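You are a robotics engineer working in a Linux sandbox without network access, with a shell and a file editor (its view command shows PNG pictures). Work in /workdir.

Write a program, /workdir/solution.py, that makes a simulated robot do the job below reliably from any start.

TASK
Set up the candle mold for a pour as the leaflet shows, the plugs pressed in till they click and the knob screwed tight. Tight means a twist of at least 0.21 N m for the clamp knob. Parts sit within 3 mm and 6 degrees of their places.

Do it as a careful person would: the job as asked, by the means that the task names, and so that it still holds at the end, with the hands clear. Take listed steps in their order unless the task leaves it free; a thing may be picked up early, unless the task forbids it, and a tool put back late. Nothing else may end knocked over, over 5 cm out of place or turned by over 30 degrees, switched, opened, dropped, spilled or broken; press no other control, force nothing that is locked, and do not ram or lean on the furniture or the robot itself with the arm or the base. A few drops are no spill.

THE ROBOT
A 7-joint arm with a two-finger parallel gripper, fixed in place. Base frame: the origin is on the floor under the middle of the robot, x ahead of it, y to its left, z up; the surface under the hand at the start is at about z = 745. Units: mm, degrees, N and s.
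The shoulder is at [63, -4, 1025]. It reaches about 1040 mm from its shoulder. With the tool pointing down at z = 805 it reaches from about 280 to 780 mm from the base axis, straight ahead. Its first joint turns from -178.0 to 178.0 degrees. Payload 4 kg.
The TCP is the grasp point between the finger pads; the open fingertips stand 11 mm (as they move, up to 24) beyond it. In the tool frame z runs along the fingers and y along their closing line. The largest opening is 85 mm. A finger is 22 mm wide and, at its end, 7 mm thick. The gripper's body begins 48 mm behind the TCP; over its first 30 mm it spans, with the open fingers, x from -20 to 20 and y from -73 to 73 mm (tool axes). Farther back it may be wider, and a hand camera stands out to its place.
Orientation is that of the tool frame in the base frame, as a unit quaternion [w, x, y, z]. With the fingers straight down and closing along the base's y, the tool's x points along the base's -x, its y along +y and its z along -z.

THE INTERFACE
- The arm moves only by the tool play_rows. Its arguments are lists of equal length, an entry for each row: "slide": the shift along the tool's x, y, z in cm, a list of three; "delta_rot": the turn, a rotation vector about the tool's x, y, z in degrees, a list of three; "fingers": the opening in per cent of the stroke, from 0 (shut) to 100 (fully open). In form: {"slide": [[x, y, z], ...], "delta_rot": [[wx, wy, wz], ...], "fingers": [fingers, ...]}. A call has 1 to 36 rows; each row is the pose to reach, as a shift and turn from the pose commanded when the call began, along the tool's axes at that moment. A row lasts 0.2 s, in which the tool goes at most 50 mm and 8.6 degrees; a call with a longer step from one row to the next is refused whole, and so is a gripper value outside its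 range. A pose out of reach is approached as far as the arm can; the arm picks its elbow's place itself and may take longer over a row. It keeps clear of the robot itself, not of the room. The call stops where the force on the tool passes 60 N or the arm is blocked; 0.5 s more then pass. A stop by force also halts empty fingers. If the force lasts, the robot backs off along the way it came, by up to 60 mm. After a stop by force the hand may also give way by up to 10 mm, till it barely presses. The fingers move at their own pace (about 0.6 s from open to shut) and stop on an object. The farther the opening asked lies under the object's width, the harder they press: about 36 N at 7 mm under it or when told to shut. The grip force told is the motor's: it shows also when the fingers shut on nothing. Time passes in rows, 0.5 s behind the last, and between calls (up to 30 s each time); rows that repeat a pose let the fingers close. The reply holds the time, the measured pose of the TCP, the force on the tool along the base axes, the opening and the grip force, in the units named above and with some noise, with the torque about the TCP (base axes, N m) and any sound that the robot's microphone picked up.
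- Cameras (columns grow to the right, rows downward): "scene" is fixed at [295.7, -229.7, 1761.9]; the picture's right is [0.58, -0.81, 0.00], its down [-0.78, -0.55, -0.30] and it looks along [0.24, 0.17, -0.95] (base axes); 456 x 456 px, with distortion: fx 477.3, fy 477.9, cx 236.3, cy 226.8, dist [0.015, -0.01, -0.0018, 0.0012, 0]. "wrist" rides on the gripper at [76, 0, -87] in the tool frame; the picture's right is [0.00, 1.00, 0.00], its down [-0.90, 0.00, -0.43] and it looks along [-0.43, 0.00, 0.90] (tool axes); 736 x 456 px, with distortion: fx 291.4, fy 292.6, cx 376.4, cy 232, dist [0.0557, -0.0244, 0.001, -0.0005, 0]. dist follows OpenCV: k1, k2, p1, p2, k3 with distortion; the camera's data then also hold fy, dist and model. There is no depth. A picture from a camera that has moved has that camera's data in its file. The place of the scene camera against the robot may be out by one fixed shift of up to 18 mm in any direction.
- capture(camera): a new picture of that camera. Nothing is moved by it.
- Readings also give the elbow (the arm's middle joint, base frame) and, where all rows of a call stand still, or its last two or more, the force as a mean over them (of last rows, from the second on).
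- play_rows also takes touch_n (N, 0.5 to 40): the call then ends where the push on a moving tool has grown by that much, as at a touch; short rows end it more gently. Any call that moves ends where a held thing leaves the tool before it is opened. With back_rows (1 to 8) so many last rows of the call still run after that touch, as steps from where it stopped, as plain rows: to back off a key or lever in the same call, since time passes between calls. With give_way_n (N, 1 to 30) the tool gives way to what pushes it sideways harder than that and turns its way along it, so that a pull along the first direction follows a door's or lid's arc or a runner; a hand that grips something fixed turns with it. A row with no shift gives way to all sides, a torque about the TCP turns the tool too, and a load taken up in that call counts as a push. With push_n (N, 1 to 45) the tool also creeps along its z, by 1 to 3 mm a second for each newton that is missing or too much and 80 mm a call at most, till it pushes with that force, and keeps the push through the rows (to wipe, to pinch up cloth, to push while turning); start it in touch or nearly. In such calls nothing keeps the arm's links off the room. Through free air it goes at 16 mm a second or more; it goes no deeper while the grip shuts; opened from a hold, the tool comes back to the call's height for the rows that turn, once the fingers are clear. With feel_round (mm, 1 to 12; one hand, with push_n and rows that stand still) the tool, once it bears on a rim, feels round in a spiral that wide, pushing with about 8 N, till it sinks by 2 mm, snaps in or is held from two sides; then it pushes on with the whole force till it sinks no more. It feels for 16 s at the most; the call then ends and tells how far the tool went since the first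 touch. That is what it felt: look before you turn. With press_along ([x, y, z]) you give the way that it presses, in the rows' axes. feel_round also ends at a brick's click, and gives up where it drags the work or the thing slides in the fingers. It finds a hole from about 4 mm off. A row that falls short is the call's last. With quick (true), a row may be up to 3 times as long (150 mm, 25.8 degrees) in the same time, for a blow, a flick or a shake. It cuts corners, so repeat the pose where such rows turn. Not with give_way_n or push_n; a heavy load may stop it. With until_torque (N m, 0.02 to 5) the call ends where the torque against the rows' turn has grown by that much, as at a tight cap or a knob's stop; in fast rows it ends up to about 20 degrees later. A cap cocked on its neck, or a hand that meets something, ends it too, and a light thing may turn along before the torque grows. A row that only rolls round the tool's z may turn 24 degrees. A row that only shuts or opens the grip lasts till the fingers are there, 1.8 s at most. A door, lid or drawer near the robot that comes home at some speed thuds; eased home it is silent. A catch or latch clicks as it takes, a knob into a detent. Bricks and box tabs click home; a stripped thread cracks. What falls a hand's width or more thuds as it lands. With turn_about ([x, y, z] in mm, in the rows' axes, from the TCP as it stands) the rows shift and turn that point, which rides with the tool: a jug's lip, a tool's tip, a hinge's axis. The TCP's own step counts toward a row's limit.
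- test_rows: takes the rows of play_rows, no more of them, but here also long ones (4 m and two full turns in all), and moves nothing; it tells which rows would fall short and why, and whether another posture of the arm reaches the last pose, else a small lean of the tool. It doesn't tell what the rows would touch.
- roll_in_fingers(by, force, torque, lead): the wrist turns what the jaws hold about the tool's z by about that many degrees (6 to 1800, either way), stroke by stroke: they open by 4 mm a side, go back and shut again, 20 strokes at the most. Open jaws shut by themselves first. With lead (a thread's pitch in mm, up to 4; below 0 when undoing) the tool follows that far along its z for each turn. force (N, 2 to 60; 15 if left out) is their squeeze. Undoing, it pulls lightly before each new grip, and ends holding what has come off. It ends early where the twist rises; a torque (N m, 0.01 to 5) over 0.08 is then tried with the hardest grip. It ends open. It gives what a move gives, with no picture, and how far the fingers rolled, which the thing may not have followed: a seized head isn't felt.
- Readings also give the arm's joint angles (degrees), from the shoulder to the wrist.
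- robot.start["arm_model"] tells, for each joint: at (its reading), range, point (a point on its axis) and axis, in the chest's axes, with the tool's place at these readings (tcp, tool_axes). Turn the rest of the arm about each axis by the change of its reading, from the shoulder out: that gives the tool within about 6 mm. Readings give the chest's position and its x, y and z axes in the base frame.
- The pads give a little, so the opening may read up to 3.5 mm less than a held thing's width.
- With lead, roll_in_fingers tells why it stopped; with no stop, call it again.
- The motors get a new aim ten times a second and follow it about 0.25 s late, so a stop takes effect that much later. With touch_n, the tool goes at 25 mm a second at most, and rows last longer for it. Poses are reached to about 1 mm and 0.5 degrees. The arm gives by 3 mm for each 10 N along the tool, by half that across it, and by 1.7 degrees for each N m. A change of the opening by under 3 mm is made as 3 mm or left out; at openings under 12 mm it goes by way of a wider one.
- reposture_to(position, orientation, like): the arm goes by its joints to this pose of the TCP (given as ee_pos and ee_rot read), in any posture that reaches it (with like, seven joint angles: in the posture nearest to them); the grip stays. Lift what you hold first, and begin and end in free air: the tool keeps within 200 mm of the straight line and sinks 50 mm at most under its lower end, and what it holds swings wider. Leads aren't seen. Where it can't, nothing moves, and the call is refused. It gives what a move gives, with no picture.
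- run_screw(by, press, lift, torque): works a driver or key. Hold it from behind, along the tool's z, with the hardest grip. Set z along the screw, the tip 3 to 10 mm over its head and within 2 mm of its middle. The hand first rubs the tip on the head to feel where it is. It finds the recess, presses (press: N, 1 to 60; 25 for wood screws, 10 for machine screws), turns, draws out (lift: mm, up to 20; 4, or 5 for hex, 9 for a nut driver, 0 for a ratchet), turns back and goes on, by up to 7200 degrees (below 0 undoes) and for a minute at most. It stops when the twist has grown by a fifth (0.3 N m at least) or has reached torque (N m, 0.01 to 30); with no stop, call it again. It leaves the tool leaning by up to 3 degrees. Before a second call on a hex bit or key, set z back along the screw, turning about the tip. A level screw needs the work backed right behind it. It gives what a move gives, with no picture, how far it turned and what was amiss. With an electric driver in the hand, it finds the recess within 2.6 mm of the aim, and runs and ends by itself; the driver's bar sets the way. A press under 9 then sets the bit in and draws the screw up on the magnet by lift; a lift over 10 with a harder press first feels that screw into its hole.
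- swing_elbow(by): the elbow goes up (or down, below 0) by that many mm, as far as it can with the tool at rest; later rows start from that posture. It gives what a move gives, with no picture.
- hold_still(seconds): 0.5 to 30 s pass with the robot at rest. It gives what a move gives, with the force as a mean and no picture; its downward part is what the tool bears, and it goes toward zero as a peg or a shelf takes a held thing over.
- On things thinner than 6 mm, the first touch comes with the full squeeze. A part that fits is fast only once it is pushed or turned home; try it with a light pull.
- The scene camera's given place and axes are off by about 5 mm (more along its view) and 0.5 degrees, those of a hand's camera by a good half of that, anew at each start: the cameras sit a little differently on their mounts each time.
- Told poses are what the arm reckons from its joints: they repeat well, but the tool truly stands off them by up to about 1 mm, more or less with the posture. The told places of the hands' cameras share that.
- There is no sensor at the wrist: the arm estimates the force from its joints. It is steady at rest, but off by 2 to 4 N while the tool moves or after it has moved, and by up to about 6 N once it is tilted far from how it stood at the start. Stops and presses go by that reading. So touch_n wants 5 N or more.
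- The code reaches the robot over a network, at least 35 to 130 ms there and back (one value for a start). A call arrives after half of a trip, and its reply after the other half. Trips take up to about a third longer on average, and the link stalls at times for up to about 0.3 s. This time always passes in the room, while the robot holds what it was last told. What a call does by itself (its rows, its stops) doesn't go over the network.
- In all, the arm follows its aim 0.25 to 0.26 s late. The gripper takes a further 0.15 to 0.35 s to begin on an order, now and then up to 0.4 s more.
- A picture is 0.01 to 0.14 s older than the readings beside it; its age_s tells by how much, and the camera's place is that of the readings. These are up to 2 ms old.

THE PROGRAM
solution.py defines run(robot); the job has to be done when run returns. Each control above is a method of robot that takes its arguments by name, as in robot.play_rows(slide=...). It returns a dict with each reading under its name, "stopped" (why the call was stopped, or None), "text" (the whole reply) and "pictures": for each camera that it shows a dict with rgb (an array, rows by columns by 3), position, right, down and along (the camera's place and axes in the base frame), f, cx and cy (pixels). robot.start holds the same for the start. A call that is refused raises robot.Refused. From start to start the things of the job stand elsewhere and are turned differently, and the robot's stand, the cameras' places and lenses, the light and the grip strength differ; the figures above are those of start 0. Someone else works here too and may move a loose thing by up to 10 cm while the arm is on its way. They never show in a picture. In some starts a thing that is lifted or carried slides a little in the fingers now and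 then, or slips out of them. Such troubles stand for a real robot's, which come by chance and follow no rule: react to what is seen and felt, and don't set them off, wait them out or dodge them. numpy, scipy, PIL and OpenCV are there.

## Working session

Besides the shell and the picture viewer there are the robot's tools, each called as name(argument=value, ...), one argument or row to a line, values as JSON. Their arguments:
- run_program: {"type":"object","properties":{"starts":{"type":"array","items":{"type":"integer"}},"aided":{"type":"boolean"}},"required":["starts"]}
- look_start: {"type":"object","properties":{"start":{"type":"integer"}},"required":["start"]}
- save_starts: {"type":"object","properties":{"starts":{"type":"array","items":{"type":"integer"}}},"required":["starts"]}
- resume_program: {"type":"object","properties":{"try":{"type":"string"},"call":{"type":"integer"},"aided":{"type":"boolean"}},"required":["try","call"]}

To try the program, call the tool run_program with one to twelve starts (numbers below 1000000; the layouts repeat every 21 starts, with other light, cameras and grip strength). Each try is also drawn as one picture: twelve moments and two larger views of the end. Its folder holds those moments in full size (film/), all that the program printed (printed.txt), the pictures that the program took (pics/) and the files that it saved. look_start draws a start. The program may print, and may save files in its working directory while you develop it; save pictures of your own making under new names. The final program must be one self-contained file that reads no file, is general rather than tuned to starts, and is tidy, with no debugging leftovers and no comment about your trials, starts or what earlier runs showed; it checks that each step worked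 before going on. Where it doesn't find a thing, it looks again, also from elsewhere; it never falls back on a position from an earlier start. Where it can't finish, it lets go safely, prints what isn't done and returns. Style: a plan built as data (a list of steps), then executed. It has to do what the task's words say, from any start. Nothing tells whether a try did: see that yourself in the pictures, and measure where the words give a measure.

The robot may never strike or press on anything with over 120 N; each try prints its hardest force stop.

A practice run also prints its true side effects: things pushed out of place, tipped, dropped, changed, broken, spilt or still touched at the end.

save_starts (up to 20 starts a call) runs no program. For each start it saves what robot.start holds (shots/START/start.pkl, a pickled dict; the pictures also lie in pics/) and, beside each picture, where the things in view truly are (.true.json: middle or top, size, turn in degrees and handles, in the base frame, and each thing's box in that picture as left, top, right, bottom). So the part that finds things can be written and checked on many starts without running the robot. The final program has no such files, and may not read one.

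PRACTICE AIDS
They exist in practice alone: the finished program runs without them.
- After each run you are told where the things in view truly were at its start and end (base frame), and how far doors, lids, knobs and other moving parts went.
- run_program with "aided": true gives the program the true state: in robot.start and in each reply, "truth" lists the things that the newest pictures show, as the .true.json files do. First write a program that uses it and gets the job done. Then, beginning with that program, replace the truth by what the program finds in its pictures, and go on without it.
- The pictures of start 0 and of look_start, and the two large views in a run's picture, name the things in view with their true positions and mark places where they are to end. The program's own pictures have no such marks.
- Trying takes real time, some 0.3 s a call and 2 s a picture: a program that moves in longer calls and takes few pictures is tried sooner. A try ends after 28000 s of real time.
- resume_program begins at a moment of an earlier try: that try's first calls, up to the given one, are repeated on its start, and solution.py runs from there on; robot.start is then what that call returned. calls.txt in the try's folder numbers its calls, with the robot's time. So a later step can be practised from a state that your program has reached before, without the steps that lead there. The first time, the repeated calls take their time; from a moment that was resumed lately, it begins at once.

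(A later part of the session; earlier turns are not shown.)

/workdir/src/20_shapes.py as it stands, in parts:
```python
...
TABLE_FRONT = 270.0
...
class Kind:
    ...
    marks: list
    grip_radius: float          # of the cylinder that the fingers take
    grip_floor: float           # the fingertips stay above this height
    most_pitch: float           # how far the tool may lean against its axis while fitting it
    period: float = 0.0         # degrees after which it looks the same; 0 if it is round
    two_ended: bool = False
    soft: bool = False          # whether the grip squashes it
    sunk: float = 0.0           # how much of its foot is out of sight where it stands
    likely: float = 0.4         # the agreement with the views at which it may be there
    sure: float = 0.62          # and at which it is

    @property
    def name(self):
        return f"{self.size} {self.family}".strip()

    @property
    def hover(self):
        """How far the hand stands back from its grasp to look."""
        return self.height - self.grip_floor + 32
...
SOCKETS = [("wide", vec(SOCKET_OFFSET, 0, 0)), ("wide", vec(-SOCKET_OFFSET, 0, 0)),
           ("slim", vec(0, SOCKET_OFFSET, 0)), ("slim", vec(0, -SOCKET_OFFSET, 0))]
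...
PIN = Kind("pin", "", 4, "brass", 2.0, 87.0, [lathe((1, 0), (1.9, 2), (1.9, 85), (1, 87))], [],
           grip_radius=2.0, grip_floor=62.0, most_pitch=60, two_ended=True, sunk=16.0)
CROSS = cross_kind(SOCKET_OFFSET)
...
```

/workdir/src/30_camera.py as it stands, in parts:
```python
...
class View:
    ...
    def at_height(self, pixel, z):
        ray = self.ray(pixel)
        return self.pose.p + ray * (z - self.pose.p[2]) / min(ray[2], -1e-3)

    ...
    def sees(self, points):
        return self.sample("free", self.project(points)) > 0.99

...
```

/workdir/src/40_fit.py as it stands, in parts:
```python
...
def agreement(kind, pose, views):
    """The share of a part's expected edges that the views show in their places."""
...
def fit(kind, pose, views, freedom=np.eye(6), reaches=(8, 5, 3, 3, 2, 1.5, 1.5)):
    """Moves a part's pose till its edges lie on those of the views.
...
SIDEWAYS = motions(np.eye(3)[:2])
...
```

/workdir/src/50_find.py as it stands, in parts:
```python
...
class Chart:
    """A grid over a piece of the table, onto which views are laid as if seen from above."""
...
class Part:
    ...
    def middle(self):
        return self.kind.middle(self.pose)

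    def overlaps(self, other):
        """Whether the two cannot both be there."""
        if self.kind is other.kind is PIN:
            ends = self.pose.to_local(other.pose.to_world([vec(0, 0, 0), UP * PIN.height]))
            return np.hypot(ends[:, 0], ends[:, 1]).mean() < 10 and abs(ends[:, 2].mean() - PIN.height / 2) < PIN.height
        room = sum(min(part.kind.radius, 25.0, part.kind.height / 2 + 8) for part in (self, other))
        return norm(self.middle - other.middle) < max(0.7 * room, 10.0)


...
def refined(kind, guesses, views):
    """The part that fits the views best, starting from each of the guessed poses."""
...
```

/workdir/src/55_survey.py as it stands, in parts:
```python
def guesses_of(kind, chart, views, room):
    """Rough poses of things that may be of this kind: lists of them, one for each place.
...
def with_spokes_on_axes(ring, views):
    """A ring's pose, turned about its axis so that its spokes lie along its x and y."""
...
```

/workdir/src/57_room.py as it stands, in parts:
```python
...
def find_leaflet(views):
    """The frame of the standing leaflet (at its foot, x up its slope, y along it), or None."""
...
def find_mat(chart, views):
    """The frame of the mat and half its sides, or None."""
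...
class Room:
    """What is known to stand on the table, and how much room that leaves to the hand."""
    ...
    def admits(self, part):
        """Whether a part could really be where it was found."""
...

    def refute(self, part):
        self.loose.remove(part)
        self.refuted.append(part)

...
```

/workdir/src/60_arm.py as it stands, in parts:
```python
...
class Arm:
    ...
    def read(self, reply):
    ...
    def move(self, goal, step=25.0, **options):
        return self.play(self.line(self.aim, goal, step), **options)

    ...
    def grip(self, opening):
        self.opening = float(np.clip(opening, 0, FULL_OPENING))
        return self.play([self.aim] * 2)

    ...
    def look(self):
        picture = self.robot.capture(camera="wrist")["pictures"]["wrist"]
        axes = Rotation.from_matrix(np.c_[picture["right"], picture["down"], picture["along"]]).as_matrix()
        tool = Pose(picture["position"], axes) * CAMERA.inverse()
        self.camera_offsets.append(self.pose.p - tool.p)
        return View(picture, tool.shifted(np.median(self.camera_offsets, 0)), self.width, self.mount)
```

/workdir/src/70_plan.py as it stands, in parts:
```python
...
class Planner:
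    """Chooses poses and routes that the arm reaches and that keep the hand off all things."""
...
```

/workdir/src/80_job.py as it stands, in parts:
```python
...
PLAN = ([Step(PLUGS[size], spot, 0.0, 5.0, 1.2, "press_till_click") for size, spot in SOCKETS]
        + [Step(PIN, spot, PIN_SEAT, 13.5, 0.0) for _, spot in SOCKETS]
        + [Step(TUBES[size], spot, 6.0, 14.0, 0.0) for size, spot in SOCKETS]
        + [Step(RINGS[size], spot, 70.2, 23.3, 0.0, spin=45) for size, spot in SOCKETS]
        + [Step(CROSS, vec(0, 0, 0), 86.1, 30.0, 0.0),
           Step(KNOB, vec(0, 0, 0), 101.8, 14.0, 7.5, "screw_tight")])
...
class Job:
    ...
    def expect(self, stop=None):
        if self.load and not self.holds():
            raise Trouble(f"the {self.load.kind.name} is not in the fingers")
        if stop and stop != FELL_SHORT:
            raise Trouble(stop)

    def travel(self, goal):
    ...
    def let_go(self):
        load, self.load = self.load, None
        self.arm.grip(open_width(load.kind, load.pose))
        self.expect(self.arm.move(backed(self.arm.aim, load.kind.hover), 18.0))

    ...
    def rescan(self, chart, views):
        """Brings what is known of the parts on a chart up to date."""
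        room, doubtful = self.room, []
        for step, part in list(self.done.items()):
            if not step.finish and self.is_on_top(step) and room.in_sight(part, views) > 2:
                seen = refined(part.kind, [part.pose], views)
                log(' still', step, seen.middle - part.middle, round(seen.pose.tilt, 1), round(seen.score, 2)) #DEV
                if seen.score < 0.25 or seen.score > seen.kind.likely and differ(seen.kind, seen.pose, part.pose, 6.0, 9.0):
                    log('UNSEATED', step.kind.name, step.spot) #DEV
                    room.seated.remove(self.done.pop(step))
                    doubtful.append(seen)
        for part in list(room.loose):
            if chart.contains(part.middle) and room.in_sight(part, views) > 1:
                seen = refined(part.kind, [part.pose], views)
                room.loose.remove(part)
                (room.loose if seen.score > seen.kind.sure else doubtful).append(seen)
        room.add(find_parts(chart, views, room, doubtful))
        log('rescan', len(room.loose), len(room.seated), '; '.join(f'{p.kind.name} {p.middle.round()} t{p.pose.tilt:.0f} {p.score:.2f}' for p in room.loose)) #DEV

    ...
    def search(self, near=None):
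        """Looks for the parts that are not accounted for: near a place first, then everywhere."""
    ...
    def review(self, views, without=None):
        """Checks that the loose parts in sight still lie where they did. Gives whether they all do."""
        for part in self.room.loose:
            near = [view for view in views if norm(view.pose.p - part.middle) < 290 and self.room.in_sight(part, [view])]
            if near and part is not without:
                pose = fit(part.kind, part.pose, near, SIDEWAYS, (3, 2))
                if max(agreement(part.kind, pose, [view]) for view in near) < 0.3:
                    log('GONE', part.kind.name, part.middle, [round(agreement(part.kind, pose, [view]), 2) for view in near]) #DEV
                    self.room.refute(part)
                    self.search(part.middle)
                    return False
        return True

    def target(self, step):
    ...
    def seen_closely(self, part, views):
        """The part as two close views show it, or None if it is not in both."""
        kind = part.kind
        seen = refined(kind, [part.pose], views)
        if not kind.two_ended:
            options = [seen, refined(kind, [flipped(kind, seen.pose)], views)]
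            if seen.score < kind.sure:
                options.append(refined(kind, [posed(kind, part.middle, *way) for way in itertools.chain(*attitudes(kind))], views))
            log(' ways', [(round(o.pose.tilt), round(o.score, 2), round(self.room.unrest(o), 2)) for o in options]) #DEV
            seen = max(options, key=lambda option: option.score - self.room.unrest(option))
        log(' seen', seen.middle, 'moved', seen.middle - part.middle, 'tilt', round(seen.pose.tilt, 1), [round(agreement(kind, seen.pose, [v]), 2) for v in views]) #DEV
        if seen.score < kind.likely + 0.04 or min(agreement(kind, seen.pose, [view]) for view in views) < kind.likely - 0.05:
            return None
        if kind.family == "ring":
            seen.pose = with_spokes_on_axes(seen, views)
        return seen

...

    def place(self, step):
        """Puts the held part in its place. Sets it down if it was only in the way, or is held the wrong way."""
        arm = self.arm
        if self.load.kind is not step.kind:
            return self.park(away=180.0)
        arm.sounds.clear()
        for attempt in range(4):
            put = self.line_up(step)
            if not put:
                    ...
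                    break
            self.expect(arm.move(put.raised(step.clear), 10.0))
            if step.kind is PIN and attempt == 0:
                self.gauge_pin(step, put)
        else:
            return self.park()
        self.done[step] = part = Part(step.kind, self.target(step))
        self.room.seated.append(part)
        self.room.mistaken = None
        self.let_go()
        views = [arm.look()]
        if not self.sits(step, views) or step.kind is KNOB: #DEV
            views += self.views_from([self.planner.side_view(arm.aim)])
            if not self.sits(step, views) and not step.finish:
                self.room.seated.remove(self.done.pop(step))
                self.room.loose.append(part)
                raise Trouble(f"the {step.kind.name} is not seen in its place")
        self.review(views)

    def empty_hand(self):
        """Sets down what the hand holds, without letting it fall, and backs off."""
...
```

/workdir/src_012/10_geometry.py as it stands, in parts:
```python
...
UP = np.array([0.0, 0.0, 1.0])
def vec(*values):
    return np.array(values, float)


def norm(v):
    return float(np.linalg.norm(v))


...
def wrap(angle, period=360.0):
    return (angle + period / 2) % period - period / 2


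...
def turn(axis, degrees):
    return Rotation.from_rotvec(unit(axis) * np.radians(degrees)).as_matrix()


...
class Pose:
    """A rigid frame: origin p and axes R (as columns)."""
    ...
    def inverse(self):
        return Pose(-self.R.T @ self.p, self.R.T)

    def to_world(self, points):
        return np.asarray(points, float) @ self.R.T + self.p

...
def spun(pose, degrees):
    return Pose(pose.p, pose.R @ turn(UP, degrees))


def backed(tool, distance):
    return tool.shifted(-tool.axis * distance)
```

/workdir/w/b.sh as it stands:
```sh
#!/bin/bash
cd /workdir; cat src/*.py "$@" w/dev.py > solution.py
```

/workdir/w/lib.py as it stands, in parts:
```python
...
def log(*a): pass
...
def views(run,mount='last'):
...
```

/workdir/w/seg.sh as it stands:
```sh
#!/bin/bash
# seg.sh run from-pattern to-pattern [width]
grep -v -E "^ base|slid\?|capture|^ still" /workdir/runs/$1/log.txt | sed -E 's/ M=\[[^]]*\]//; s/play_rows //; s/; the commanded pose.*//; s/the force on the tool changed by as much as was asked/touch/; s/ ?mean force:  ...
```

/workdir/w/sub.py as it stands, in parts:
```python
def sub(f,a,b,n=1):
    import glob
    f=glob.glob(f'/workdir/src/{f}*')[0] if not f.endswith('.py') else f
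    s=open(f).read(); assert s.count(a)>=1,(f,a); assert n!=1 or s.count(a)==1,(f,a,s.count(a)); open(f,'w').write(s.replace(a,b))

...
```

```bash
cd /workdir && cat > w/p6.py <<'E'
exec(open('/workdir/w/lib.py').read())
import re
for run in sys.argv[1:]:
    V=views(run); txt=open(f'/workdir/runs/{run}/log.txt').read().split('\n')
    l=[t for t in txt if t.startswith('mount')][-1]; m=re.search(r'base \[([^]]*)\] (\S+)',l); base=Pose(np.array(m[1].split(),float),turn(UP,float(m[2])))
    def vi(i): return [int(t.split('view ')[1]) for t in txt[:i] if 'capture view' in t][-1]
    def spins(vs):
        out=[]
        for step in PLAN[12:16]:
            T=spun(Pose(base.to_world(step.spot+UP*step.seat),base.R),step.spin)
            u=[v for v in vs if v.sees(T.p+UP*16)]
            if not u: out.append(None); continue
            p=fit(step.kind,T,u,SIDEWAYS,(3,2,1.5))
            out.append(round(wrap(with_spokes_on_axes(Part(step.kind,p),u).yaw-T.yaw,90)))
        return out
    try:
        c=[i for i,l in enumerate(txt) if l.startswith(' sits cross')][-1]; k=vi(c)
        s17=[i for i,l in enumerate(txt) if l.startswith('STEP step 17')][0]; j=vi(s17)
        kn=[i for i,l in enumerate(txt) if l.startswith(' sits knob')]
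    except IndexError: print(run,'-'); continue
    print(run,'inspect before',spins(V[j-3:j+1]),'after cross',spins([V[k]]),'inspect',spins(V[k+1:k+5]),'knob',spins([V[vi(i)] for i in kn]),flush=True)
E
ls runs; python w/p6.py $(cd runs; ls -d 013_* 016_* 017_*)
```

```text
007_start10
007_start12
007_start16
007_start18
007_start2
007_start6
009_start0
010_start1
010_start10
010_start12
010_start16
010_start18
010_start2
012_start23
012_start24
012_start27
012_start28
012_start31
012_start33
012_start35
012_start37
013_start31
013_start33
013_start35
013_start46
013_start47
013_start50
013_start51
013_start53
014_start33
015_start33
016_start50
016_start51
017_start13
017_start15
017_start17
017_start19
013_start31 inspect before [-4, None, None, 0] after cross [-1, None, None, 1] inspect [None, None, None, None] knob [-1, 1, 0, 0]
013_start33 inspect before [0, -1, None, 0] after cross [0, 0, -2, 0] inspect [None, None, None, None] knob [0, 0, -1, 1]
013_start35 inspect before [0, 0, -13, 2] after cross [0, None, None, 0] inspect [None, None, None, None] knob [0, 0, -12, -1]
013_start46 inspect before [None, 0, None, -1] after cross [0, None, None, 0] inspect [-2, None, None, -6] knob [None, None, None, None]
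013_start47 inspect before [None, None, 3, 2] after cross [0, None, 2, None] inspect [0, 37, 3, 1] knob [0, 0, 1, 1]
013_start50 inspect before [0, 0, None, 0] after cross [0, None, None, -2] inspect [0, 43, 0, -1] knob [0, -1, 0, -1]
013_start51 inspect before [0, 0, None, 0] after cross [0, None, None, 1] inspect [None, None, None, None] knob [0, 0, -1, 0]
013_start53 inspect before [-1, 5, -3, -1] after cross [-1, None, None, -1] inspect [-1, 38, -4, -1] knob [-1, 4, -3, -1]
016_start50 inspect before [0, 1, 0, 0] after cross [0, 1, -1, 0] inspect [0, 1, 0, 0] knob [0, 2, 1, 2]
016_start51 inspect before [0, 0, 0, -1] after cross [0, 0, -1, -2] inspect [0, 0, 0, 0] knob [0, 0, 0, -1]
017_start13 inspect before [2, 1, -1, -1] after cross [2, 0, -2, 0] inspect [2, 1, -2, -2] knob [2, 0, 0, 0]
017_start15 inspect before [-4, 1, 0, -1] after cross [8, 1, -1, -1] inspect [8, 1, 0, -1] knob [8, 1, -1, -3]
017_start17 inspect before [0, -10, 0, -1] after cross [0, -10, -2, 0] inspect [0, -10, -1, -1] knob [1, -10, 0, -1]
017_start19 inspect before [-1, 0, 0, 1] after cross [-1, -1, -2, -2] inspect [-1, 0, -1, 0] knob [-1, -1, -1, 0]
```

```bash
cd /workdir && w/seg.sh 013_start35 "STEP step 15" "STEP step 16" 200 | tail -22; w/seg.sh 017_start17 "STEP step 14" "STEP step 15" 200 | tail -22;  w/seg.sh 017_start15 "STEP step 13" "STEP step 14" 200 | tail -12
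```

```text
STEP step 15 (slim ring) calls 388 time 666.8
take slim ring [615.67 105.35 761.81] pitch 0 cost 9.3
 #389 12 p=[614.7,105.7,823.6] F=[-0.2,-0.4,1.3] w=49.9 J=[11,47,2,78,-2,56,-52] 
 #391 9 p=[615.3,106.1,824.6] F=[0.5,-0.5,1.1] w=49.9 J=[18,47,15,78,-13,56,-93] 
 seen [615.49 105.51 762.62] moved [-0.18 0.15 0.8 ] tilt 0.0 [0.87,0.9]
 #393 2 p=[615.4,105.4,808.0] F=[0.9,-1.1,1.6] w=49.9 J=[18,48,14,79,-13,54,-91] 
 #394 5 {'touch_n': 10} p=[615.1,105.5,783.5] F=[0.5,-0.6,1.4] w=49.9 J=[18,51,13,80,-14,52,-90] 
 #395 2 p=[615.0,105.5,783.8] F=[0.4,-0.6,1.7] w=36.7 J=[18,51,13,80,-14,52,-90]
 hold off [ 0.08 0. -0.6 ] width 36.7
 #396 3 p=[614.7,105.3,809.0] F=[0.6,-2.0,0.3] w=36.7 J=[18,48,14,79,-13,55,-91] 
 #397 19 p=[541.0,278.7,902.3] F=[0.6,-0.2,1.8] w=35.9 J=[26,41,-8,74,5,65,-34] 
 in hand [ 0.05 -0. 0. ] 0.0 0.72 0.72
 #399 2 {'touch_n': 12} p=[541.2,279.2,892.2] F=[1.4,-1.5,1.6] w=35.9 J=[26,42,-8,75,5,64,-34] 
 #400 15 {'touch_n': 8} p=[541.0,279.1,865.2] F=[-0.4,-0.3,2.2] w=35.9 J=[26,43,-8,77,6,60,-34] stopped in row 15: touch
 touched at [-0.45 0.08 -0.32]
 #401 2 p=[541.0,279.1,865.2] F=[-0.2,-0.2,1.6] w=49.9 J=[26,43,-8,77,6,60,-34]
 #402 3 p=[541.2,279.0,906.1] F=[0.7,-0.1,0.2] w=49.9 J=[26,41,-8,74,5,66,-34] 
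 sits slim ring 1 [-0.16 0. 0. ] 0.0 0.91
 #633 15 {'touch_n': 8} p=[542.0,1.4,880.4] F=[0.5,-0.4,-0.1] w=47.9 J=[-4,34,-6,93,4,54,-4] stopped in row 8: touch
 touched at [ 0.76 -0.18 16.94]
 #634 3 p=[540.0,2.0,901.0] F=[-0.2,-1.0,-1.1] w=47.9 J=[-4,32,-6,92,4,57,-4] 
 #635 3 p=[539.9,1.9,900.6] F=[0.1,-0.7,-2.4] w=47.9 J=[-4,31,-7,92,4,56,-4]
 in hand [-0.26 0. 0. ] 0.0 0.55 0.55
 #637 2 {'touch_n': 12} p=[539.8,1.9,889.8] F=[-0.7,-0.9,-2.3] w=47.9 J=[-4,32,-6,93,4,54,-4] 
 #638 1 p=[541.7,1.3,890.9] F=[0.7,1.6,-2.6] w=47.9 J=[-4,33,-6,92,4,55,-4] 
 #639 15 {'touch_n': 8} p=[541.7,1.5,880.6] F=[-0.6,-1.1,-0.7] w=47.9 J=[-4,33,-6,94,4,53,-4] stopped in row 8: touch
 touched at [ 0.46 -0.08 17.14]
 #640 10 {'push_n': 10,'feel_round': 5,'press_along': [0.006786260172804047,-0.0019835199950129865,0.9999750058482942]} p=[544.4,6.2,879.6] F=[0.1,0.6,6.4] w=47.9 J=[-4,34,-6,93,4,54,-4] | the tool we
 felt to [ 3.16 4.62 16.14]
 #641 3 p=[540.6,1.6,898.4] F=[1.0,-0.2,-2.9] w=47.9 J=[-4,32,-6,92,4,56,-3] 
 #642 3 p=[540.5,1.6,898.3] F=[1.1,-0.2,-2.8] w=47.9 J=[-4,32,-6,92,4,56,-3]
 in hand [-0.27 -0. -0. ] 0.0 0.53 0.53
 #644 2 {'touch_n': 12} p=[540.3,1.6,887.7] F=[0.4,-0.7,-0.6] w=47.9 J=[-4,33,-6,93,4,55,-3] 
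 #645 1 p=[540.8,1.1,890.9] F=[0.1,-0.9,-2.1] w=47.9 J=[-4,32,-6,93,4,54,-3] 
 #646 1 p=[541.6,1.9,890.6] F=[1.6,0.8,-3.5] w=47.9 J=[-4,33,-6,92,4,55,-4] 
 #647 15 {'touch_n': 8} p=[541.6,2.1,863.8] F=[-1.4,-0.9,-0.8] w=47.9 J=[-3,35,-6,94,5,51,-4] stopped in row 14: touch
 touched at [0.36 0.52 0.34]
 #648 2 p=[541.7,2.1,863.8] F=[-1.2,-0.9,-1.0] w=61.9 J=[-3,35,-6,94,5,51,-4]
 #649 3 p=[541.4,2.0,904.6] F=[-1.2,-0.1,0.0] w=61.9 J=[-4,32,-6,91,4,58,-3] 
 sits wide ring 1 [-0.24 0.27 0. ] 0.0 0.91
 #461 3 p=[616.5,77.9,901.6] F=[1.3,-0.9,-0.3] w=48.0 J=[4,41,-8,73,6,66,27]
 in hand [0.82 0. 0.61] 16.4 0.18 0.41
 #463 5 p=[620.8,81.5,901.8] F=[-0.5,-1.5,-2.1] w=48.0 J=[11,53,-4,51,10,90,25] 
 in hand [-0.27 -0. 0. ] 0.0 0.4 0.4
 #465 2 {'touch_n': 12} p=[620.7,81.4,891.9] F=[-0.1,-0.8,0.7] w=48.0 J=[11,54,-4,52,10,89,25] 
 #466 1 p=[622.3,81.6,892.7] F=[-0.5,-0.1,1.3] w=48.0 J=[11,54,-4,51,10,90,25] 
 #467 1 p=[621.1,81.5,892.5] F=[0.0,-1.0,1.3] w=48.0 J=[11,54,-4,51,10,90,25] 
 #468 15 {'touch_n': 8} p=[621.1,81.0,865.8] F=[0.0,-0.5,-1.0] w=47.6 J=[11,55,-4,54,10,86,24] stopped in row 15: touch
 touched at [-0.34 -0.42 0.46]
 #469 2 p=[621.2,81.0,865.8] F=[0.3,-0.5,-1.5] w=61.6 J=[11,55,-4,54,10,86,24]
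 #470 3 p=[629.5,88.6,904.9] F=[2.3,-1.1,-0.7] w=61.6 J=[11,55,-4,47,10,93,25] 
 sits wide ring 1 [-0.22 -0.42 0. ] 0.0 0.92
```

```bash
cd /workdir && cat w/p2.py w/stage1.py w/sub.py; grep -c rescan runs/017_*/log.txt; grep -h "^rescan" runs/017_start19/log.txt | cut -c1-420 | head -24
```

```text
exec(open('/workdir/w/lib.py').read())
import re
def old(kind,pose,views):
    sh=[]
    for v in views:
        f=match_edges(kind,pose,v,2.0)
        if f: sh.append(f[3]*np.exp(-.5*(f[2]/.8)**2))
    return np.concatenate(sh).mean() if sh else 0
for run in sys.argv[1:]:
    V=views(run); txt=open(f'/workdir/runs/{run}/log.txt').read().split('\n'); out=[]
    for i,l in enumerate(txt):
        if not l.startswith(' seen'): continue
        j=max(k for k in range(i) if txt[k].startswith('take'))
        if not txt[j].startswith('take pin'): continue
        idx=[int(t.split('view ')[1]) for t in txt[j:i] if 'capture view' in t][-2:]; vs=[V[k] for k in idx]
        mid=np.array(re.search(r'\[([^]]*)\]',l)[1].split(),float); tilt=float(re.search(r'tilt ([0-9.]+)',l)[1])
        G=[posed(PIN,mid,turn(compass(d),tilt)@UP) for d in range(0,360,6)]
        g=max(G,key=lambda p:old(PIN,p,vs)); p=refined(PIN,[g],vs)
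        nxt=next((t for t in txt[i:] if t.startswith(('take',' hold off'))),'')
        out.append(f"{'T' if nxt.startswith(' hold') else '-'} {mid.round()} t{tilt:.0f} "+' '.join(f'{old(PIN,p.pose,[v]):.2f}>{agreement(PIN,p.pose,[v]):.2f}' for v in vs))
    print(run); print('\n'.join(out),flush=True)


# ================= practice staging: the robot gently lays parts down, then goes on as usual
_STAGE = {4: [('lay', 45, 90)], 5: [('lay', 45, 90)], 6: [('lay', 45, 90), ('lay', 90, 90)], 7: [('lay', 45, 90)],
          9: [('lay', 45, 90), ('lay', 90, 90)], 17: [('lay', 45, 112)]}
_now = {'s': None, 'L': None, 'n': {}}
_grasps, _tilts, _approach, _place = Planner.grasps, parking_tilts, Job.approach, Job.place
def _g(self, part):
    s = _now['s']
    for g in _grasps(self, part):
        if not s or not _now['on'] or abs(g.pitch) == s[1]: yield g
def parking_tilts(kind, hold):
    return [_now['s'][2], _now['s'][2] - 5, _now['s'][2] - 10] if _now['s'] else _tilts(kind, hold)
def _a(self, step):
    i = PLAN.index(step); L = _now['L'] = _STAGE.get(i); _now['n'][i] = _now['n'].get(i, 0) + 1
    _now['s'] = L[0] if L and _now['n'][i] < 5 else None; _now['on'] = True
    if _now['s'] and not self.choose(step): _now['s'] = None; L.clear()
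    if _now['s']: log('STAGE', _now['s'])
    try: return _approach(self, step)
    except Exception: _now['s'] = None; raise
    finally: _now['on'] = False
def _p(self, step):
    if not _now['s']: return _place(self, step)
    _now['L'].pop(0)
    try: self.park()
    finally: _now['s'] = None
_take = Job.take
def _t(self, part, grasp):
    try: _take(self, part, grasp)
    except Exception: _now['s'] = None; raise
Planner.grasps, Job.approach, Job.place, Job.take = _g, _a, _p, _t
def sub(f,a,b,n=1):
    import glob
    f=glob.glob(f'/workdir/src/{f}*')[0] if not f.endswith('.py') else f
    s=open(f).read(); assert s.count(a)>=1,(f,a); assert n!=1 or s.count(a)==1,(f,a,s.count(a)); open(f,'w').write(s.replace(a,b))

def between(f,a,b,new):
    import glob
    f=glob.glob(f'/workdir/src/{f}*')[0]; s=open(f).read(); i=s.index(a); j=s.index(b,i) if b else len(s); open(f,'w').write(s[:i]+new+s[j:])
runs/017_start13/log.txt:10
runs/017_start15/log.txt:8
runs/017_start17/log.txt:19
runs/017_start19/log.txt:68
rescan 18 0 slim ring [564. -39. 763.] t0 0.90; pin [709. -34. 797.] t2 0.88; pin [ 709. -114.  796.] t2 0.88; pin [709. -75. 796.] t1 0.88; pin [709.   6. 797.] t2 0.86; slim ring [470. -68. 758.] t20 0.84; wide ring [396. 102. 755.] t0 0.84; cross [ 599. -187.  763.] t0 0.83; wide ring [710.  64. 763.] t0 0.79; wide plug [419. 200. 756.] t0 0.78; slim tube [626. 257. 789.] t0 0.78; slim tube [620. 494. 788.] t0 0.7
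rescan 15 3 slim ring [564. -39. 763.] t0 0.90; pin [709. -34. 797.] t2 0.88; pin [ 709. -114.  796.] t2 0.88; slim ring [470. -68. 758.] t20 0.84; wide ring [396. 102. 755.] t0 0.84; cross [ 599. -187.  763.] t0 0.83; slim tube [620. 494. 788.] t0 0.78; wide tube [732. 485. 788.] t0 0.69; knob [ 753. -186.  763.] t0 0.69; pin [709. -75. 796.] t2 0.81; pin [709.   5. 797.] t2 0.81; wide ring [711.  64. 762.] t0 0.93;
rescan 14 4 slim ring [470. -68. 758.] t20 0.84; wide ring [396. 102. 755.] t0 0.84; slim tube [620. 494. 788.] t0 0.78; wide tube [732. 485. 788.] t0 0.69; wide tube [662. 322. 788.] t0 0.80; slim ring [564. -39. 761.] t0 0.87; pin [709. -34. 797.] t1 0.86; pin [ 709. -115.  798.] t2 0.84; cross [ 599. -187.  762.] t0 0.85; knob [ 753. -186.  763.] t0 0.86; pin [709. -74. 797.] t2 0.86; wide ring [711.  64. 762.] t0
rescan 14 4 wide ring [396. 102. 755.] t0 0.84; slim tube [620. 494. 788.] t0 0.78; wide tube [732. 485. 788.] t0 0.69; wide tube [662. 322. 788.] t0 0.80; pin [709. -34. 797.] t1 0.86; knob [ 753. -186.  763.] t0 0.86; pin [709. -74. 797.] t2 0.86; wide ring [711.  64. 762.] t0 0.88; slim tube [626. 257. 789.] t0 0.78; pin [707.   3. 797.] t4 0.88; slim ring [469. -68. 756.] t20 0.90; slim ring [564. -39. 762.] t0 0
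rescan 13 5 slim tube [620. 494. 788.] t0 0.78; wide tube [732. 485. 788.] t0 0.69; wide tube [662. 322. 788.] t0 0.80; cross [ 599. -187.  762.] t0 0.86; pin [ 440. -266.  745.] t90 0.78; pin [420. 240. 747.] t90 1.00; wide ring [395. 102. 753.] t0 0.91; knob [ 753. -186.  763.] t0 0.86; wide ring [711.  64. 762.] t0 0.87; slim tube [625. 258. 788.] t0 0.78; slim ring [469. -68. 756.] t20 0.93; slim ring [564. -39. 
rescan 12 6 slim tube [620. 494. 788.] t0 0.78; wide tube [732. 485. 788.] t0 0.69; wide tube [662. 322. 788.] t0 0.80; pin [ 440. -266.  745.] t90 0.78; wide ring [395. 102. 753.] t0 0.91; slim ring [469. -68. 756.] t20 0.93; cross [ 599. -188.  762.] t0 0.86; knob [ 753. -186.  763.] t0 0.80; wide ring [711.  64. 762.] t0 0.88; slim tube [626. 258. 788.] t0 0.78; slim ring [564. -39. 762.] t0 0.86; pin [629.  37. 7
rescan 12 6 slim tube [620. 494. 788.] t0 0.78; wide tube [732. 485. 788.] t0 0.69; wide tube [662. 322. 788.] t0 0.80; pin [ 440. -266.  745.] t90 0.78; wide ring [395. 102. 753.] t0 0.91; slim ring [469. -68. 756.] t20 0.93; cross [ 599. -188.  761.] t0 0.85; knob [ 753. -186.  763.] t0 0.80; wide ring [711.  64. 762.] t0 0.86; slim tube [626. 258. 788.] t0 0.76; slim ring [564. -39. 762.] t0 0.86; pin [587. 241. 7
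rescan 12 6 slim tube [620. 494. 788.] t0 0.77; wide tube [732. 485. 788.] t0 0.71; wide tube [662. 322. 788.] t0 0.80; pin [ 441. -265.  748.] t90 0.69; wide ring [395. 102. 753.] t0 0.91; slim ring [469. -68. 757.] t20 0.86; cross [ 599. -187.  762.] t0 0.79; knob [ 753. -185.  763.] t0 0.79; wide ring [711.  64. 762.] t0 0.89; slim tube [625. 258. 788.] t0 0.76; slim ring [564. -39. 762.] t0 0.84; pin [ 713. -118.
rescan 12 7 pin [ 713. -118.  750.] t90 0.54; slim tube [620. 494. 788.] t0 0.76; wide tube [732. 485. 788.] t0 0.70; wide tube [662. 322. 789.] t0 0.78; wide ring [395. 102. 753.] t0 0.93; slim ring [469. -68. 756.] t20 0.87; cross [ 599. -187.  762.] t0 0.82; knob [ 753. -185.  764.] t0 0.76; wide ring [711.  64. 762.] t0 0.89; slim tube [625. 257. 788.] t0 0.78; slim ring [564. -39. 762.] t0 0.85; pin [547. 159. 8
rescan 12 7 pin [ 713. -118.  750.] t90 0.54; slim tube [620. 494. 788.] t0 0.76; wide tube [732. 485. 788.] t0 0.70; wide tube [662. 322. 789.] t0 0.78; wide ring [395. 102. 753.] t0 0.93; slim ring [469. -68. 756.] t20 0.87; wide ring [711.  64. 762.] t0 0.89; slim tube [625. 257. 788.] t0 0.78; pin [547. 159. 816.] t1 0.50; cross [ 599. -187.  762.] t0 0.76; knob [ 753. -186.  764.] t0 0.81; slim ring [564. -38. 7
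rescan 12 7 pin [ 713. -118.  750.] t90 0.54; slim tube [620. 494. 788.] t0 0.76; wide tube [732. 485. 788.] t0 0.70; slim ring [469. -68. 756.] t20 0.87; cross [ 599. -187.  762.] t0 0.76; knob [ 753. -186.  764.] t0 0.81; wide tube [661. 322. 788.] t0 0.78; wide ring [395. 102. 753.] t0 0.91; wide ring [711.  64. 762.] t0 0.90; slim tube [625. 257. 789.] t0 0.80; slim ring [564. -38. 763.] t0 0.87; pin [543.  91. 8
rescan 12 7 pin [ 713. -118.  750.] t90 0.54; slim tube [620. 494. 788.] t0 0.76; wide tube [732. 485. 788.] t0 0.70; cross [ 599. -187.  762.] t0 0.76; knob [ 753. -186.  764.] t0 0.81; wide tube [661. 322. 788.] t0 0.78; slim ring [469. -68. 757.] t21 0.93; wide ring [395. 102. 753.] t0 0.90; wide ring [711.  64. 762.] t0 0.86; slim tube [625. 258. 788.] t0 0.78; slim ring [564. -39. 762.] t0 0.88; pin [629.  37. 7
rescan 12 7 slim tube [620. 494. 788.] t0 0.76; wide tube [732. 485. 788.] t0 0.70; wide tube [661. 322. 788.] t0 0.78; slim ring [469. -68. 757.] t21 0.93; wide ring [395. 102. 753.] t0 0.90; slim tube [625. 258. 788.] t0 0.78; cross [ 599. -188.  761.] t0 0.82; knob [ 753. -186.  763.] t0 0.82; wide ring [711.  64. 761.] t0 0.89; slim ring [564. -39. 761.] t0 0.87; pin [629.  37. 755.] t89 0.70; pin [607. 224. 777.
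rescan 12 7 slim tube [620. 494. 788.] t0 0.76; wide tube [732. 485. 788.] t0 0.70; slim ring [469. -68. 757.] t21 0.93; wide ring [395. 102. 753.] t0 0.90; cross [ 599. -188.  761.] t0 0.82; knob [ 753. -186.  763.] t0 0.82; slim ring [564. -39. 761.] t0 0.87; wide tube [662. 322. 788.] t0 0.80; slim tube [626. 258. 788.] t0 0.81; wide ring [711.  63. 761.] t0 0.92; pin [629.  37. 755.] t90 0.75; pin [519.  93. 817.
rescan 12 7 slim tube [620. 494. 788.] t0 0.76; wide tube [732. 485. 788.] t0 0.70; cross [ 599. -188.  761.] t0 0.82; knob [ 753. -186.  763.] t0 0.82; wide tube [662. 322. 788.] t0 0.80; slim ring [469. -68. 756.] t20 0.92; wide ring [395. 102. 753.] t0 0.91; slim ring [564. -39. 762.] t0 0.89; slim tube [626. 257. 788.] t0 0.79; wide ring [711.  64. 762.] t0 0.86; pin [629.  37. 757.] t90 0.72; pin [618. 187. 817.
rescan 12 7 slim tube [620. 494. 788.] t0 0.78; wide tube [732. 485. 788.] t0 0.68; cross [ 599. -187.  762.] t0 0.82; knob [ 753. -186.  763.] t0 0.77; wide tube [662. 322. 789.] t0 0.77; slim ring [469. -68. 757.] t20 0.89; wide ring [395. 102. 753.] t0 0.91; slim ring [564. -39. 762.] t0 0.87; slim tube [626. 257. 788.] t0 0.80; wide ring [711.  64. 762.] t0 0.90; pin [628.  37. 757.] t90 0.74; pin [618. 179. 814.
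rescan 12 7 slim tube [620. 494. 788.] t0 0.78; wide tube [732. 485. 788.] t0 0.68; wide tube [662. 322. 789.] t0 0.77; slim ring [469. -68. 757.] t20 0.89; wide ring [395. 102. 753.] t0 0.91; slim tube [626. 257. 788.] t0 0.80; wide ring [711.  64. 762.] t0 0.90; pin [628.  37. 757.] t90 0.74; pin [618. 179. 814.] t4 0.62; cross [ 599. -187.  762.] t0 0.76; knob [ 753. -186.  763.] t0 0.79; slim ring [564. -38. 761.
rescan 11 7 slim tube [620. 494. 788.] t0 0.78; wide tube [732. 485. 788.] t0 0.68; slim ring [469. -68. 757.] t20 0.89; cross [ 599. -187.  762.] t0 0.76; knob [ 753. -186.  763.] t0 0.79; wide tube [661. 323. 788.] t0 0.79; wide ring [395. 102. 753.] t0 0.93; slim tube [625. 257. 788.] t0 0.79; wide ring [711.  63. 761.] t0 0.87; pin [629.  37. 757.] t89 0.74; slim ring [564. -39. 762.] t0 0.83
rescan 11 7 slim tube [620. 494. 788.] t0 0.78; wide tube [732. 485. 788.] t0 0.68; wide tube [661. 323. 788.] t0 0.79; wide ring [395. 102. 753.] t0 0.93; slim ring [468. -68. 755.] t20 0.95; cross [ 599. -188.  761.] t0 0.85; knob [ 753. -186.  763.] t0 0.81; slim tube [625. 258. 788.] t0 0.78; wide ring [711.  64. 762.] t0 0.87; slim ring [564. -39. 762.] t0 0.85; pin [525. 232. 766.] t90 0.53
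rescan 11 7 slim tube [620. 494. 788.] t0 0.78; wide tube [732. 485. 788.] t0 0.68; slim ring [468. -68. 755.] t20 0.95; cross [ 599. -188.  761.] t0 0.85; knob [ 753. -186.  763.] t0 0.81; slim ring [564. -39. 762.] t0 0.85; wide tube [662. 322. 788.] t0 0.80; wide ring [395. 102. 752.] t0 0.91; slim tube [626. 257. 788.] t0 0.81; wide ring [711.  63. 762.] t0 0.87; pin [622.  51. 797.] t16 0.52
rescan 11 7 slim tube [620. 494. 788.] t0 0.78; wide tube [732. 485. 788.] t0 0.68; wide tube [662. 322. 788.] t0 0.80; slim ring [469. -68. 755.] t20 0.94; cross [ 599. -188.  762.] t0 0.85; knob [ 753. -186.  763.] t0 0.86; slim ring [564. -39. 762.] t0 0.88; wide ring [395. 102. 753.] t0 0.90; slim tube [626. 258. 788.] t0 0.79; wide ring [711.  64. 762.] t0 0.88; pin [530. 218. 774.] t89 0.55
rescan 11 7 slim tube [620. 494. 788.] t0 0.78; wide tube [732. 485. 788.] t0 0.68; slim ring [469. -68. 755.] t20 0.94; cross [ 599. -188.  762.] t0 0.85; knob [ 753. -186.  763.] t0 0.86; slim ring [564. -39. 762.] t0 0.88; wide tube [661. 322. 788.] t0 0.81; wide ring [395. 102. 753.] t0 0.86; slim tube [625. 257. 789.] t0 0.81; wide ring [711.  64. 762.] t0 0.85; pin [545.  79. 817.] t15 0.45
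rescan 11 7 slim tube [620. 494. 788.] t0 0.76; wide tube [732. 485. 788.] t0 0.70; slim ring [469. -68. 757.] t19 0.88; cross [ 599. -187.  762.] t0 0.80; knob [ 753. -185.  764.] t0 0.77; slim ring [564. -39. 762.] t0 0.82; wide tube [662. 322. 788.] t0 0.79; wide ring [395. 102. 753.] t0 0.92; slim tube [625. 257. 788.] t0 0.76; wide ring [711.  64. 762.] t0 0.88; pin [674. -80. 753.] t89 0.54
rescan 12 7 slim tube [620. 494. 788.] t0 0.78; wide tube [732. 485. 788.] t0 0.70; slim ring [469. -68. 756.] t19 0.86; cross [ 599. -187.  762.] t0 0.80; knob [ 753. -186.  763.] t0 0.78; slim ring [564. -39. 761.] t0 0.84; wide tube [662. 322. 788.] t0 0.80; wide ring [395. 102. 753.] t0 0.91; slim tube [625. 257. 788.] t0 0.75; wide ring [711.  64. 762.] t0 0.88; pin [673. -81. 753.] t89 0.63; pin [630.  87. 818.
```

```bash
cd /workdir && cat > w/p7.py <<'E'
exec(open('/workdir/w/lib.py').read())
import re
run=sys.argv[1]; V=views(run); txt=open(f'/workdir/runs/{run}/log.txt').read().split('\n')
l=[t for t in txt if t.startswith('mount')][-1]; m=re.search(r'base \[([^]]*)\] (\S+)',l); base=Pose(np.array(m[1].split(),float),turn(UP,float(m[2])))
table=Chart((TABLE_FRONT,-600),(950,800)); room=Room(base,find_mat(table,V[1:15]),find_leaflet(V[1:15]),[0,0])
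R=[i for i,l in enumerate(txt) if l.startswith('rescan')]
for n in eval(sys.argv[2]):
    i=R[n]; idx=[]
    for t in txt[:i][::-1]:
        if 'capture view' in t: idx.append(int(t.split('view ')[1]))
        elif not t.startswith(('  #',' still','UNS')): break
    idx=idx[:10]; vs=[V[k] for k in idx]; c=np.mean([v.at_height(v.centre+vec(0,-20),754) for v in vs],0)
    ch=Chart(np.maximum(c[:2]-240,(270,-400)),c[:2]+240,room) if len(vs)<=4 else Chart((270,base.p[1]-560),(base.p[0]+340,base.p[1]+560),room)
    P=[refined(PIN,g,vs) for lot in guesses_of(PIN,ch,vs,room) for g in lot]; F=[]
    for p in sorted(P,key=lambda p:-p.score):
        if p.score>0.45 and room.admits(p) and not any(p.overlaps(q) for q in F): F.append(p)
    def tag(p): return 'S' if min(norm(base.to_world(s+UP*50)-p.middle) for _,s in SOCKETS)<7 else ''
    print(n,len(vs),'; '.join(f'{tag(p)}{p.middle.round().astype(int).tolist()} t{p.pose.tilt:.0f} {p.score:.2f}' for p in F if not tag(p)).replace(', ',','),'| S',[round(p.score,2) for p in F if tag(p)],flush=True)
E
(timeout 550 python w/p7.py 017_start19 "[4,5,7,8,10,12,13,17,19,22,30]" > w/o1.txt &  timeout 550 python w/p7.py 017_start17 "[1,2,3,4,5,6,7,8,9,10,11]" > w/o2.txt; wait); cat w/o1.txt w/o2.txt; grep -h -B0 "^take pin\|hold off\|TROUBLE" runs/017_start19/log.txt | cut -c1-60 | head -40 | tr '\n' '|'
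```

```text
4 4 [628,37,756] t90 0.78; [602,212,816] t1 0.45 | S [0.9]
5 4 [629,37,756] t90 0.80; [483,-221,799] t18 0.47 | S [0.86]
7 8 [629,37,757] t90 0.84; [440,-266,748] t90 0.77; [713,-118,750] t90 0.56; [545,136,816] t10 0.55; [633,134,817] t13 0.49; [650,33,798] t16 0.46 | S [0.86, 0.84]
8 8 [629,37,757] t90 0.85; [547,159,816] t1 0.53; [547,199,816] t1 0.50; [544,186,818] t14 0.49; [633,134,817] t13 0.49; [630,143,816] t1 0.47; [713,-78,752] t89 0.46; [550,200,766] t90 0.45 | S [0.86, 0.84, 0.74]
10 4 [629,37,756] t90 0.83 | S [0.83]
12 4 [629,37,755] t89 0.78; [607,224,777] t89 0.67; [673,-82,755] t89 0.65; [714,6,755] t90 0.46; [638,20,774] t89 0.46 | S []
13 4 [629,37,756] t90 0.84; [622,161,817] t14 0.49; [519,93,817] t14 0.49; [624,152,816] t1 0.48; [631,50,797] t20 0.48; [509,90,816] t0 0.47 | S [0.87]
17 4 [629,37,757] t89 0.83; [627,89,817] t12 0.49 | S []
19 4 [629,36,756] t90 0.81; [622,51,797] t16 0.57; [621,58,795] t3 0.51; [547,156,816] t0 0.51; [655,41,798] t17 0.50; [546,73,799] t14 0.49; [548,62,798] t1 0.48 | S [0.88]
22 8 [629,37,757] t90 0.84; [674,-80,753] t89 0.56; [547,160,817] t1 0.51; [630,87,816] t3 0.51; [714,-37,753] t90 0.49; [545,187,818] t14 0.47; [547,199,816] t1 0.47 | S [0.9, 0.87, 0.66]
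30 8 [629,37,757] t90 0.84; [547,159,816] t0 0.52; [543,115,818] t15 0.51; [630,88,818] t12 0.51; [714,-38,753] t90 0.49; [544,127,816] t0 0.46 | S [0.88, 0.85, 0.71]
1 10 [710,-94,798] t2 0.96; [710,-134,798] t2 0.95; [710,-214,798] t2 0.94; [710,-174,797] t2 0.92; [701,-79,778] t88 0.46 | S []
2 4 [711,-93,798] t1 0.90; [643,-289,756] t90 0.88; [711,-173,798] t2 0.86; [711,-133,799] t1 0.82; [607,-177,756] t89 0.55; [712,-89,756] t86 0.48 | S []
3 4 [622,248,757] t90 0.84; [548,-18,816] t2 0.71; [553,-39,797] t89 0.56; [546,21,817] t15 0.55; [546,31,816] t5 0.55; [557,-67,766] t90 0.54; [556,-56,776] t89 0.52; [546,46,819] t12 0.51; [615,254,798] t3 0.51 | S [0.9]
4 4  | S [0.51]
5 4  | S []
6 4 [565,-116,757] t90 0.58; [603,1,816] t12 0.53 | S [0.86]
7 8 [544,88,818] t14 0.48 | S [0.91]
8 4 [661,-173,799] t14 0.47 | S []
9 4 [541,95,789] t88 0.70; [540,107,768] t88 0.57 | S [0.9, 0.87]
10 4 [710,-222,798] t14 0.47 | S []
11 4 [516,124,756] t90 0.52; [626,38,817] t14 0.47 | S []
 hold off [-0.19 -0.    0.4 ] width 37.2|--| hold off [-0.16 -0.    0.62] width 37.2|--| hold off [-1.27 -0.    0.87] width 25.6|--| hold off [-0.36  0.    0.03] width 25.2|--|take pin [709.47   5.17 797.08] pitch 45  cost 32.9|--| hold off [-0.25 -0.    0.64] width 0.0|TROUBLE the pin is not in the fingers|--|take pin [ 709.15 -114.6   797.53] pitch 45  cost 33.3|--| hold off [ 0.49 -0.   -0.37] width 3.6|--|TROUBLE the pin is not in the fingers|--|take pin [709.24 -74.46 797.17] pitch 0  cost 1.4|--| hold off [ 0.15 -0.   -0.11] width 4.0|--|take pin [709.22 -34.47 796.9 ] pitch 45  cost 31.9|--| hold off [ 0.14  0.   -0.08] width 4.0|--|take pin [707.35   2.67 797.31] pitch 0  cost 1.7|--| hold off [1.9  0.   0.08] width 4.0|--|TROUBLE the pin is not in the fingers|--|take pin [419.78 240.09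 747.09] pitch -45  cost 33.0|--| hold off [-0.49 -0.   -0.3 ] width 4.0|--|take pin [629.34  36.68 756.47] pitch -75  cost 109.5|--|take pin [629.24  36.99 756.41] pitch -75  cost 109.5|
```

```bash
cd /workdir && cat > w/e.py <<'E'
exec(open('/workdir/w/sub.py').read())
sub('20','''    likely: float = 0.4         # the agreement with the views at which it may be there
    sure: float = 0.62          # and at which it is
''','''    likely: float = 0.4         # the agreement with the views at which it may be there,
    passable: float = 0.44      # which a close look has to reach,
    sure: float = 0.62          # and at which it is there
''')
sub('20','most_pitch=60, two_ended=True, sunk=16.0)','most_pitch=60, two_ended=True, sunk=16.0,\n           likely=0.5, passable=0.61, sure=0.72)')
sub('50','''            return np.hypot(ends[:, 0], ends[:, 1]).mean() < 10 and abs(ends[:, 2].mean() - PIN.height / 2) < PIN.height
''','''            return np.hypot(ends[:, 0], ends[:, 1]).mean() < 10 and abs(ends[:, 2].mean() - PIN.height / 2) < PIN.height
        if other.kind is PIN and self.kind.family == "tube":
            return False
''')
sub('57','''    def refute(self, part):''','''    def is_seated(self, part):
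        """Whether what was found is only a part that is already in its place."""
        return any(other.kind.family == part.kind.family and part.overlaps(other) for other in self.seated)

    def refute(self, part):''')
sub('80','''                room.loose.remove(part)
                (room.loose if seen.score > seen.kind.sure else doubtful).append(seen)''','''                room.loose.remove(part)
                (room.loose if seen.score > seen.kind.sure and not room.is_seated(seen) else doubtful).append(seen)''')
sub('80','''        if seen.score < kind.likely + 0.04 or min(agreement(kind, seen.pose, [view]) for view in views) < kind.likely - 0.05:
            return None
''','''        worst = min(agreement(kind, seen.pose, [view]) for view in views)
        if seen.score < kind.passable or worst < kind.passable - 0.09 or self.room.is_seated(seen):
            return None
''')
sub('80','''        for part in self.room.loose:
            near = [view''','''        for part in list(self.room.loose):
            near = [view''')
sub('80','''                    self.room.refute(part)
                    self.search(part.middle)
                    return False
''','''                    self.room.refute(part)
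                    if part.score > part.kind.sure:
                        self.search(part.middle)
                        return False
''')
sub('80','''    def place(self, step):''','''    def straighten(self, step, tool, views):
        """Turns a seated ring whose spokes are askew, gripping it in the pose in which the tool let it go."""
        arm, kind, target, wide = self.arm, step.kind, self.target(step), self.arm.opening
        for _ in range(2):
            ring = Part(kind, fit(kind, target, views, SIDEWAYS, (4, 3, 2, 1.5)))
            askew = wrap(with_spokes_on_axes(ring, views).yaw - target.yaw, kind.period)
            log(' askew', round(askew, 1)) #DEV
            if abs(askew) < 3.5:
                return
            self.travel(backed(tool, kind.hover))
            if not arm.move(tool, 5.0, touch_n=10):
                arm.grip(2 * kind.grip_radius - 9)
                arm.move(spun(target, -askew) * target.inverse() * tool, 3.0)
                arm.grip(wide)
            self.expect(arm.move(backed(arm.aim, kind.hover), 18.0))
            views = [arm.look()]

    def place(self, step):''')
sub('80','''        self.room.mistaken = None
        self.let_go()
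''','''        self.room.mistaken, release = None, arm.pose
        self.let_go()
''')
sub('80','''is not seen in its place")
        self.review(views)''','''is not seen in its place")
        if step.kind.family == "ring":
            self.straighten(step, release, views)
        self.review(views)''')
E
python w/e.py && cat > w/stage2.py <<'E'


# ================= practice staging: rings are put down turned
_putting = Planner.putting
def _pt(self, kind, hold, target, rise, without=()):
    if kind.family == 'ring': target = spun(target, 13 if target.p[1] > self.room.base.p[1] else -24)
    return _putting(self, kind, hold, target, rise, without)
Planner.putting = _pt
E
w/b.sh w/stage2.py && python -c "import solution"; rm -f log.txt views.pkl; grep -n "" runs/017_start13/calls.txt | sed -n '1,3p'; grep -n "STEP step 13" runs/017_start1[35]/log.txt
```

```text
1:1 7.3 s reposture_to
2:2 8.3 s play_rows
3:3 8.3 s capture
runs/017_start13/log.txt:709:STEP step 13 (wide ring) calls 493 time 874.8
runs/017_start15/log.txt:635:STEP step 13 (wide ring) calls 447 time 780.9
```

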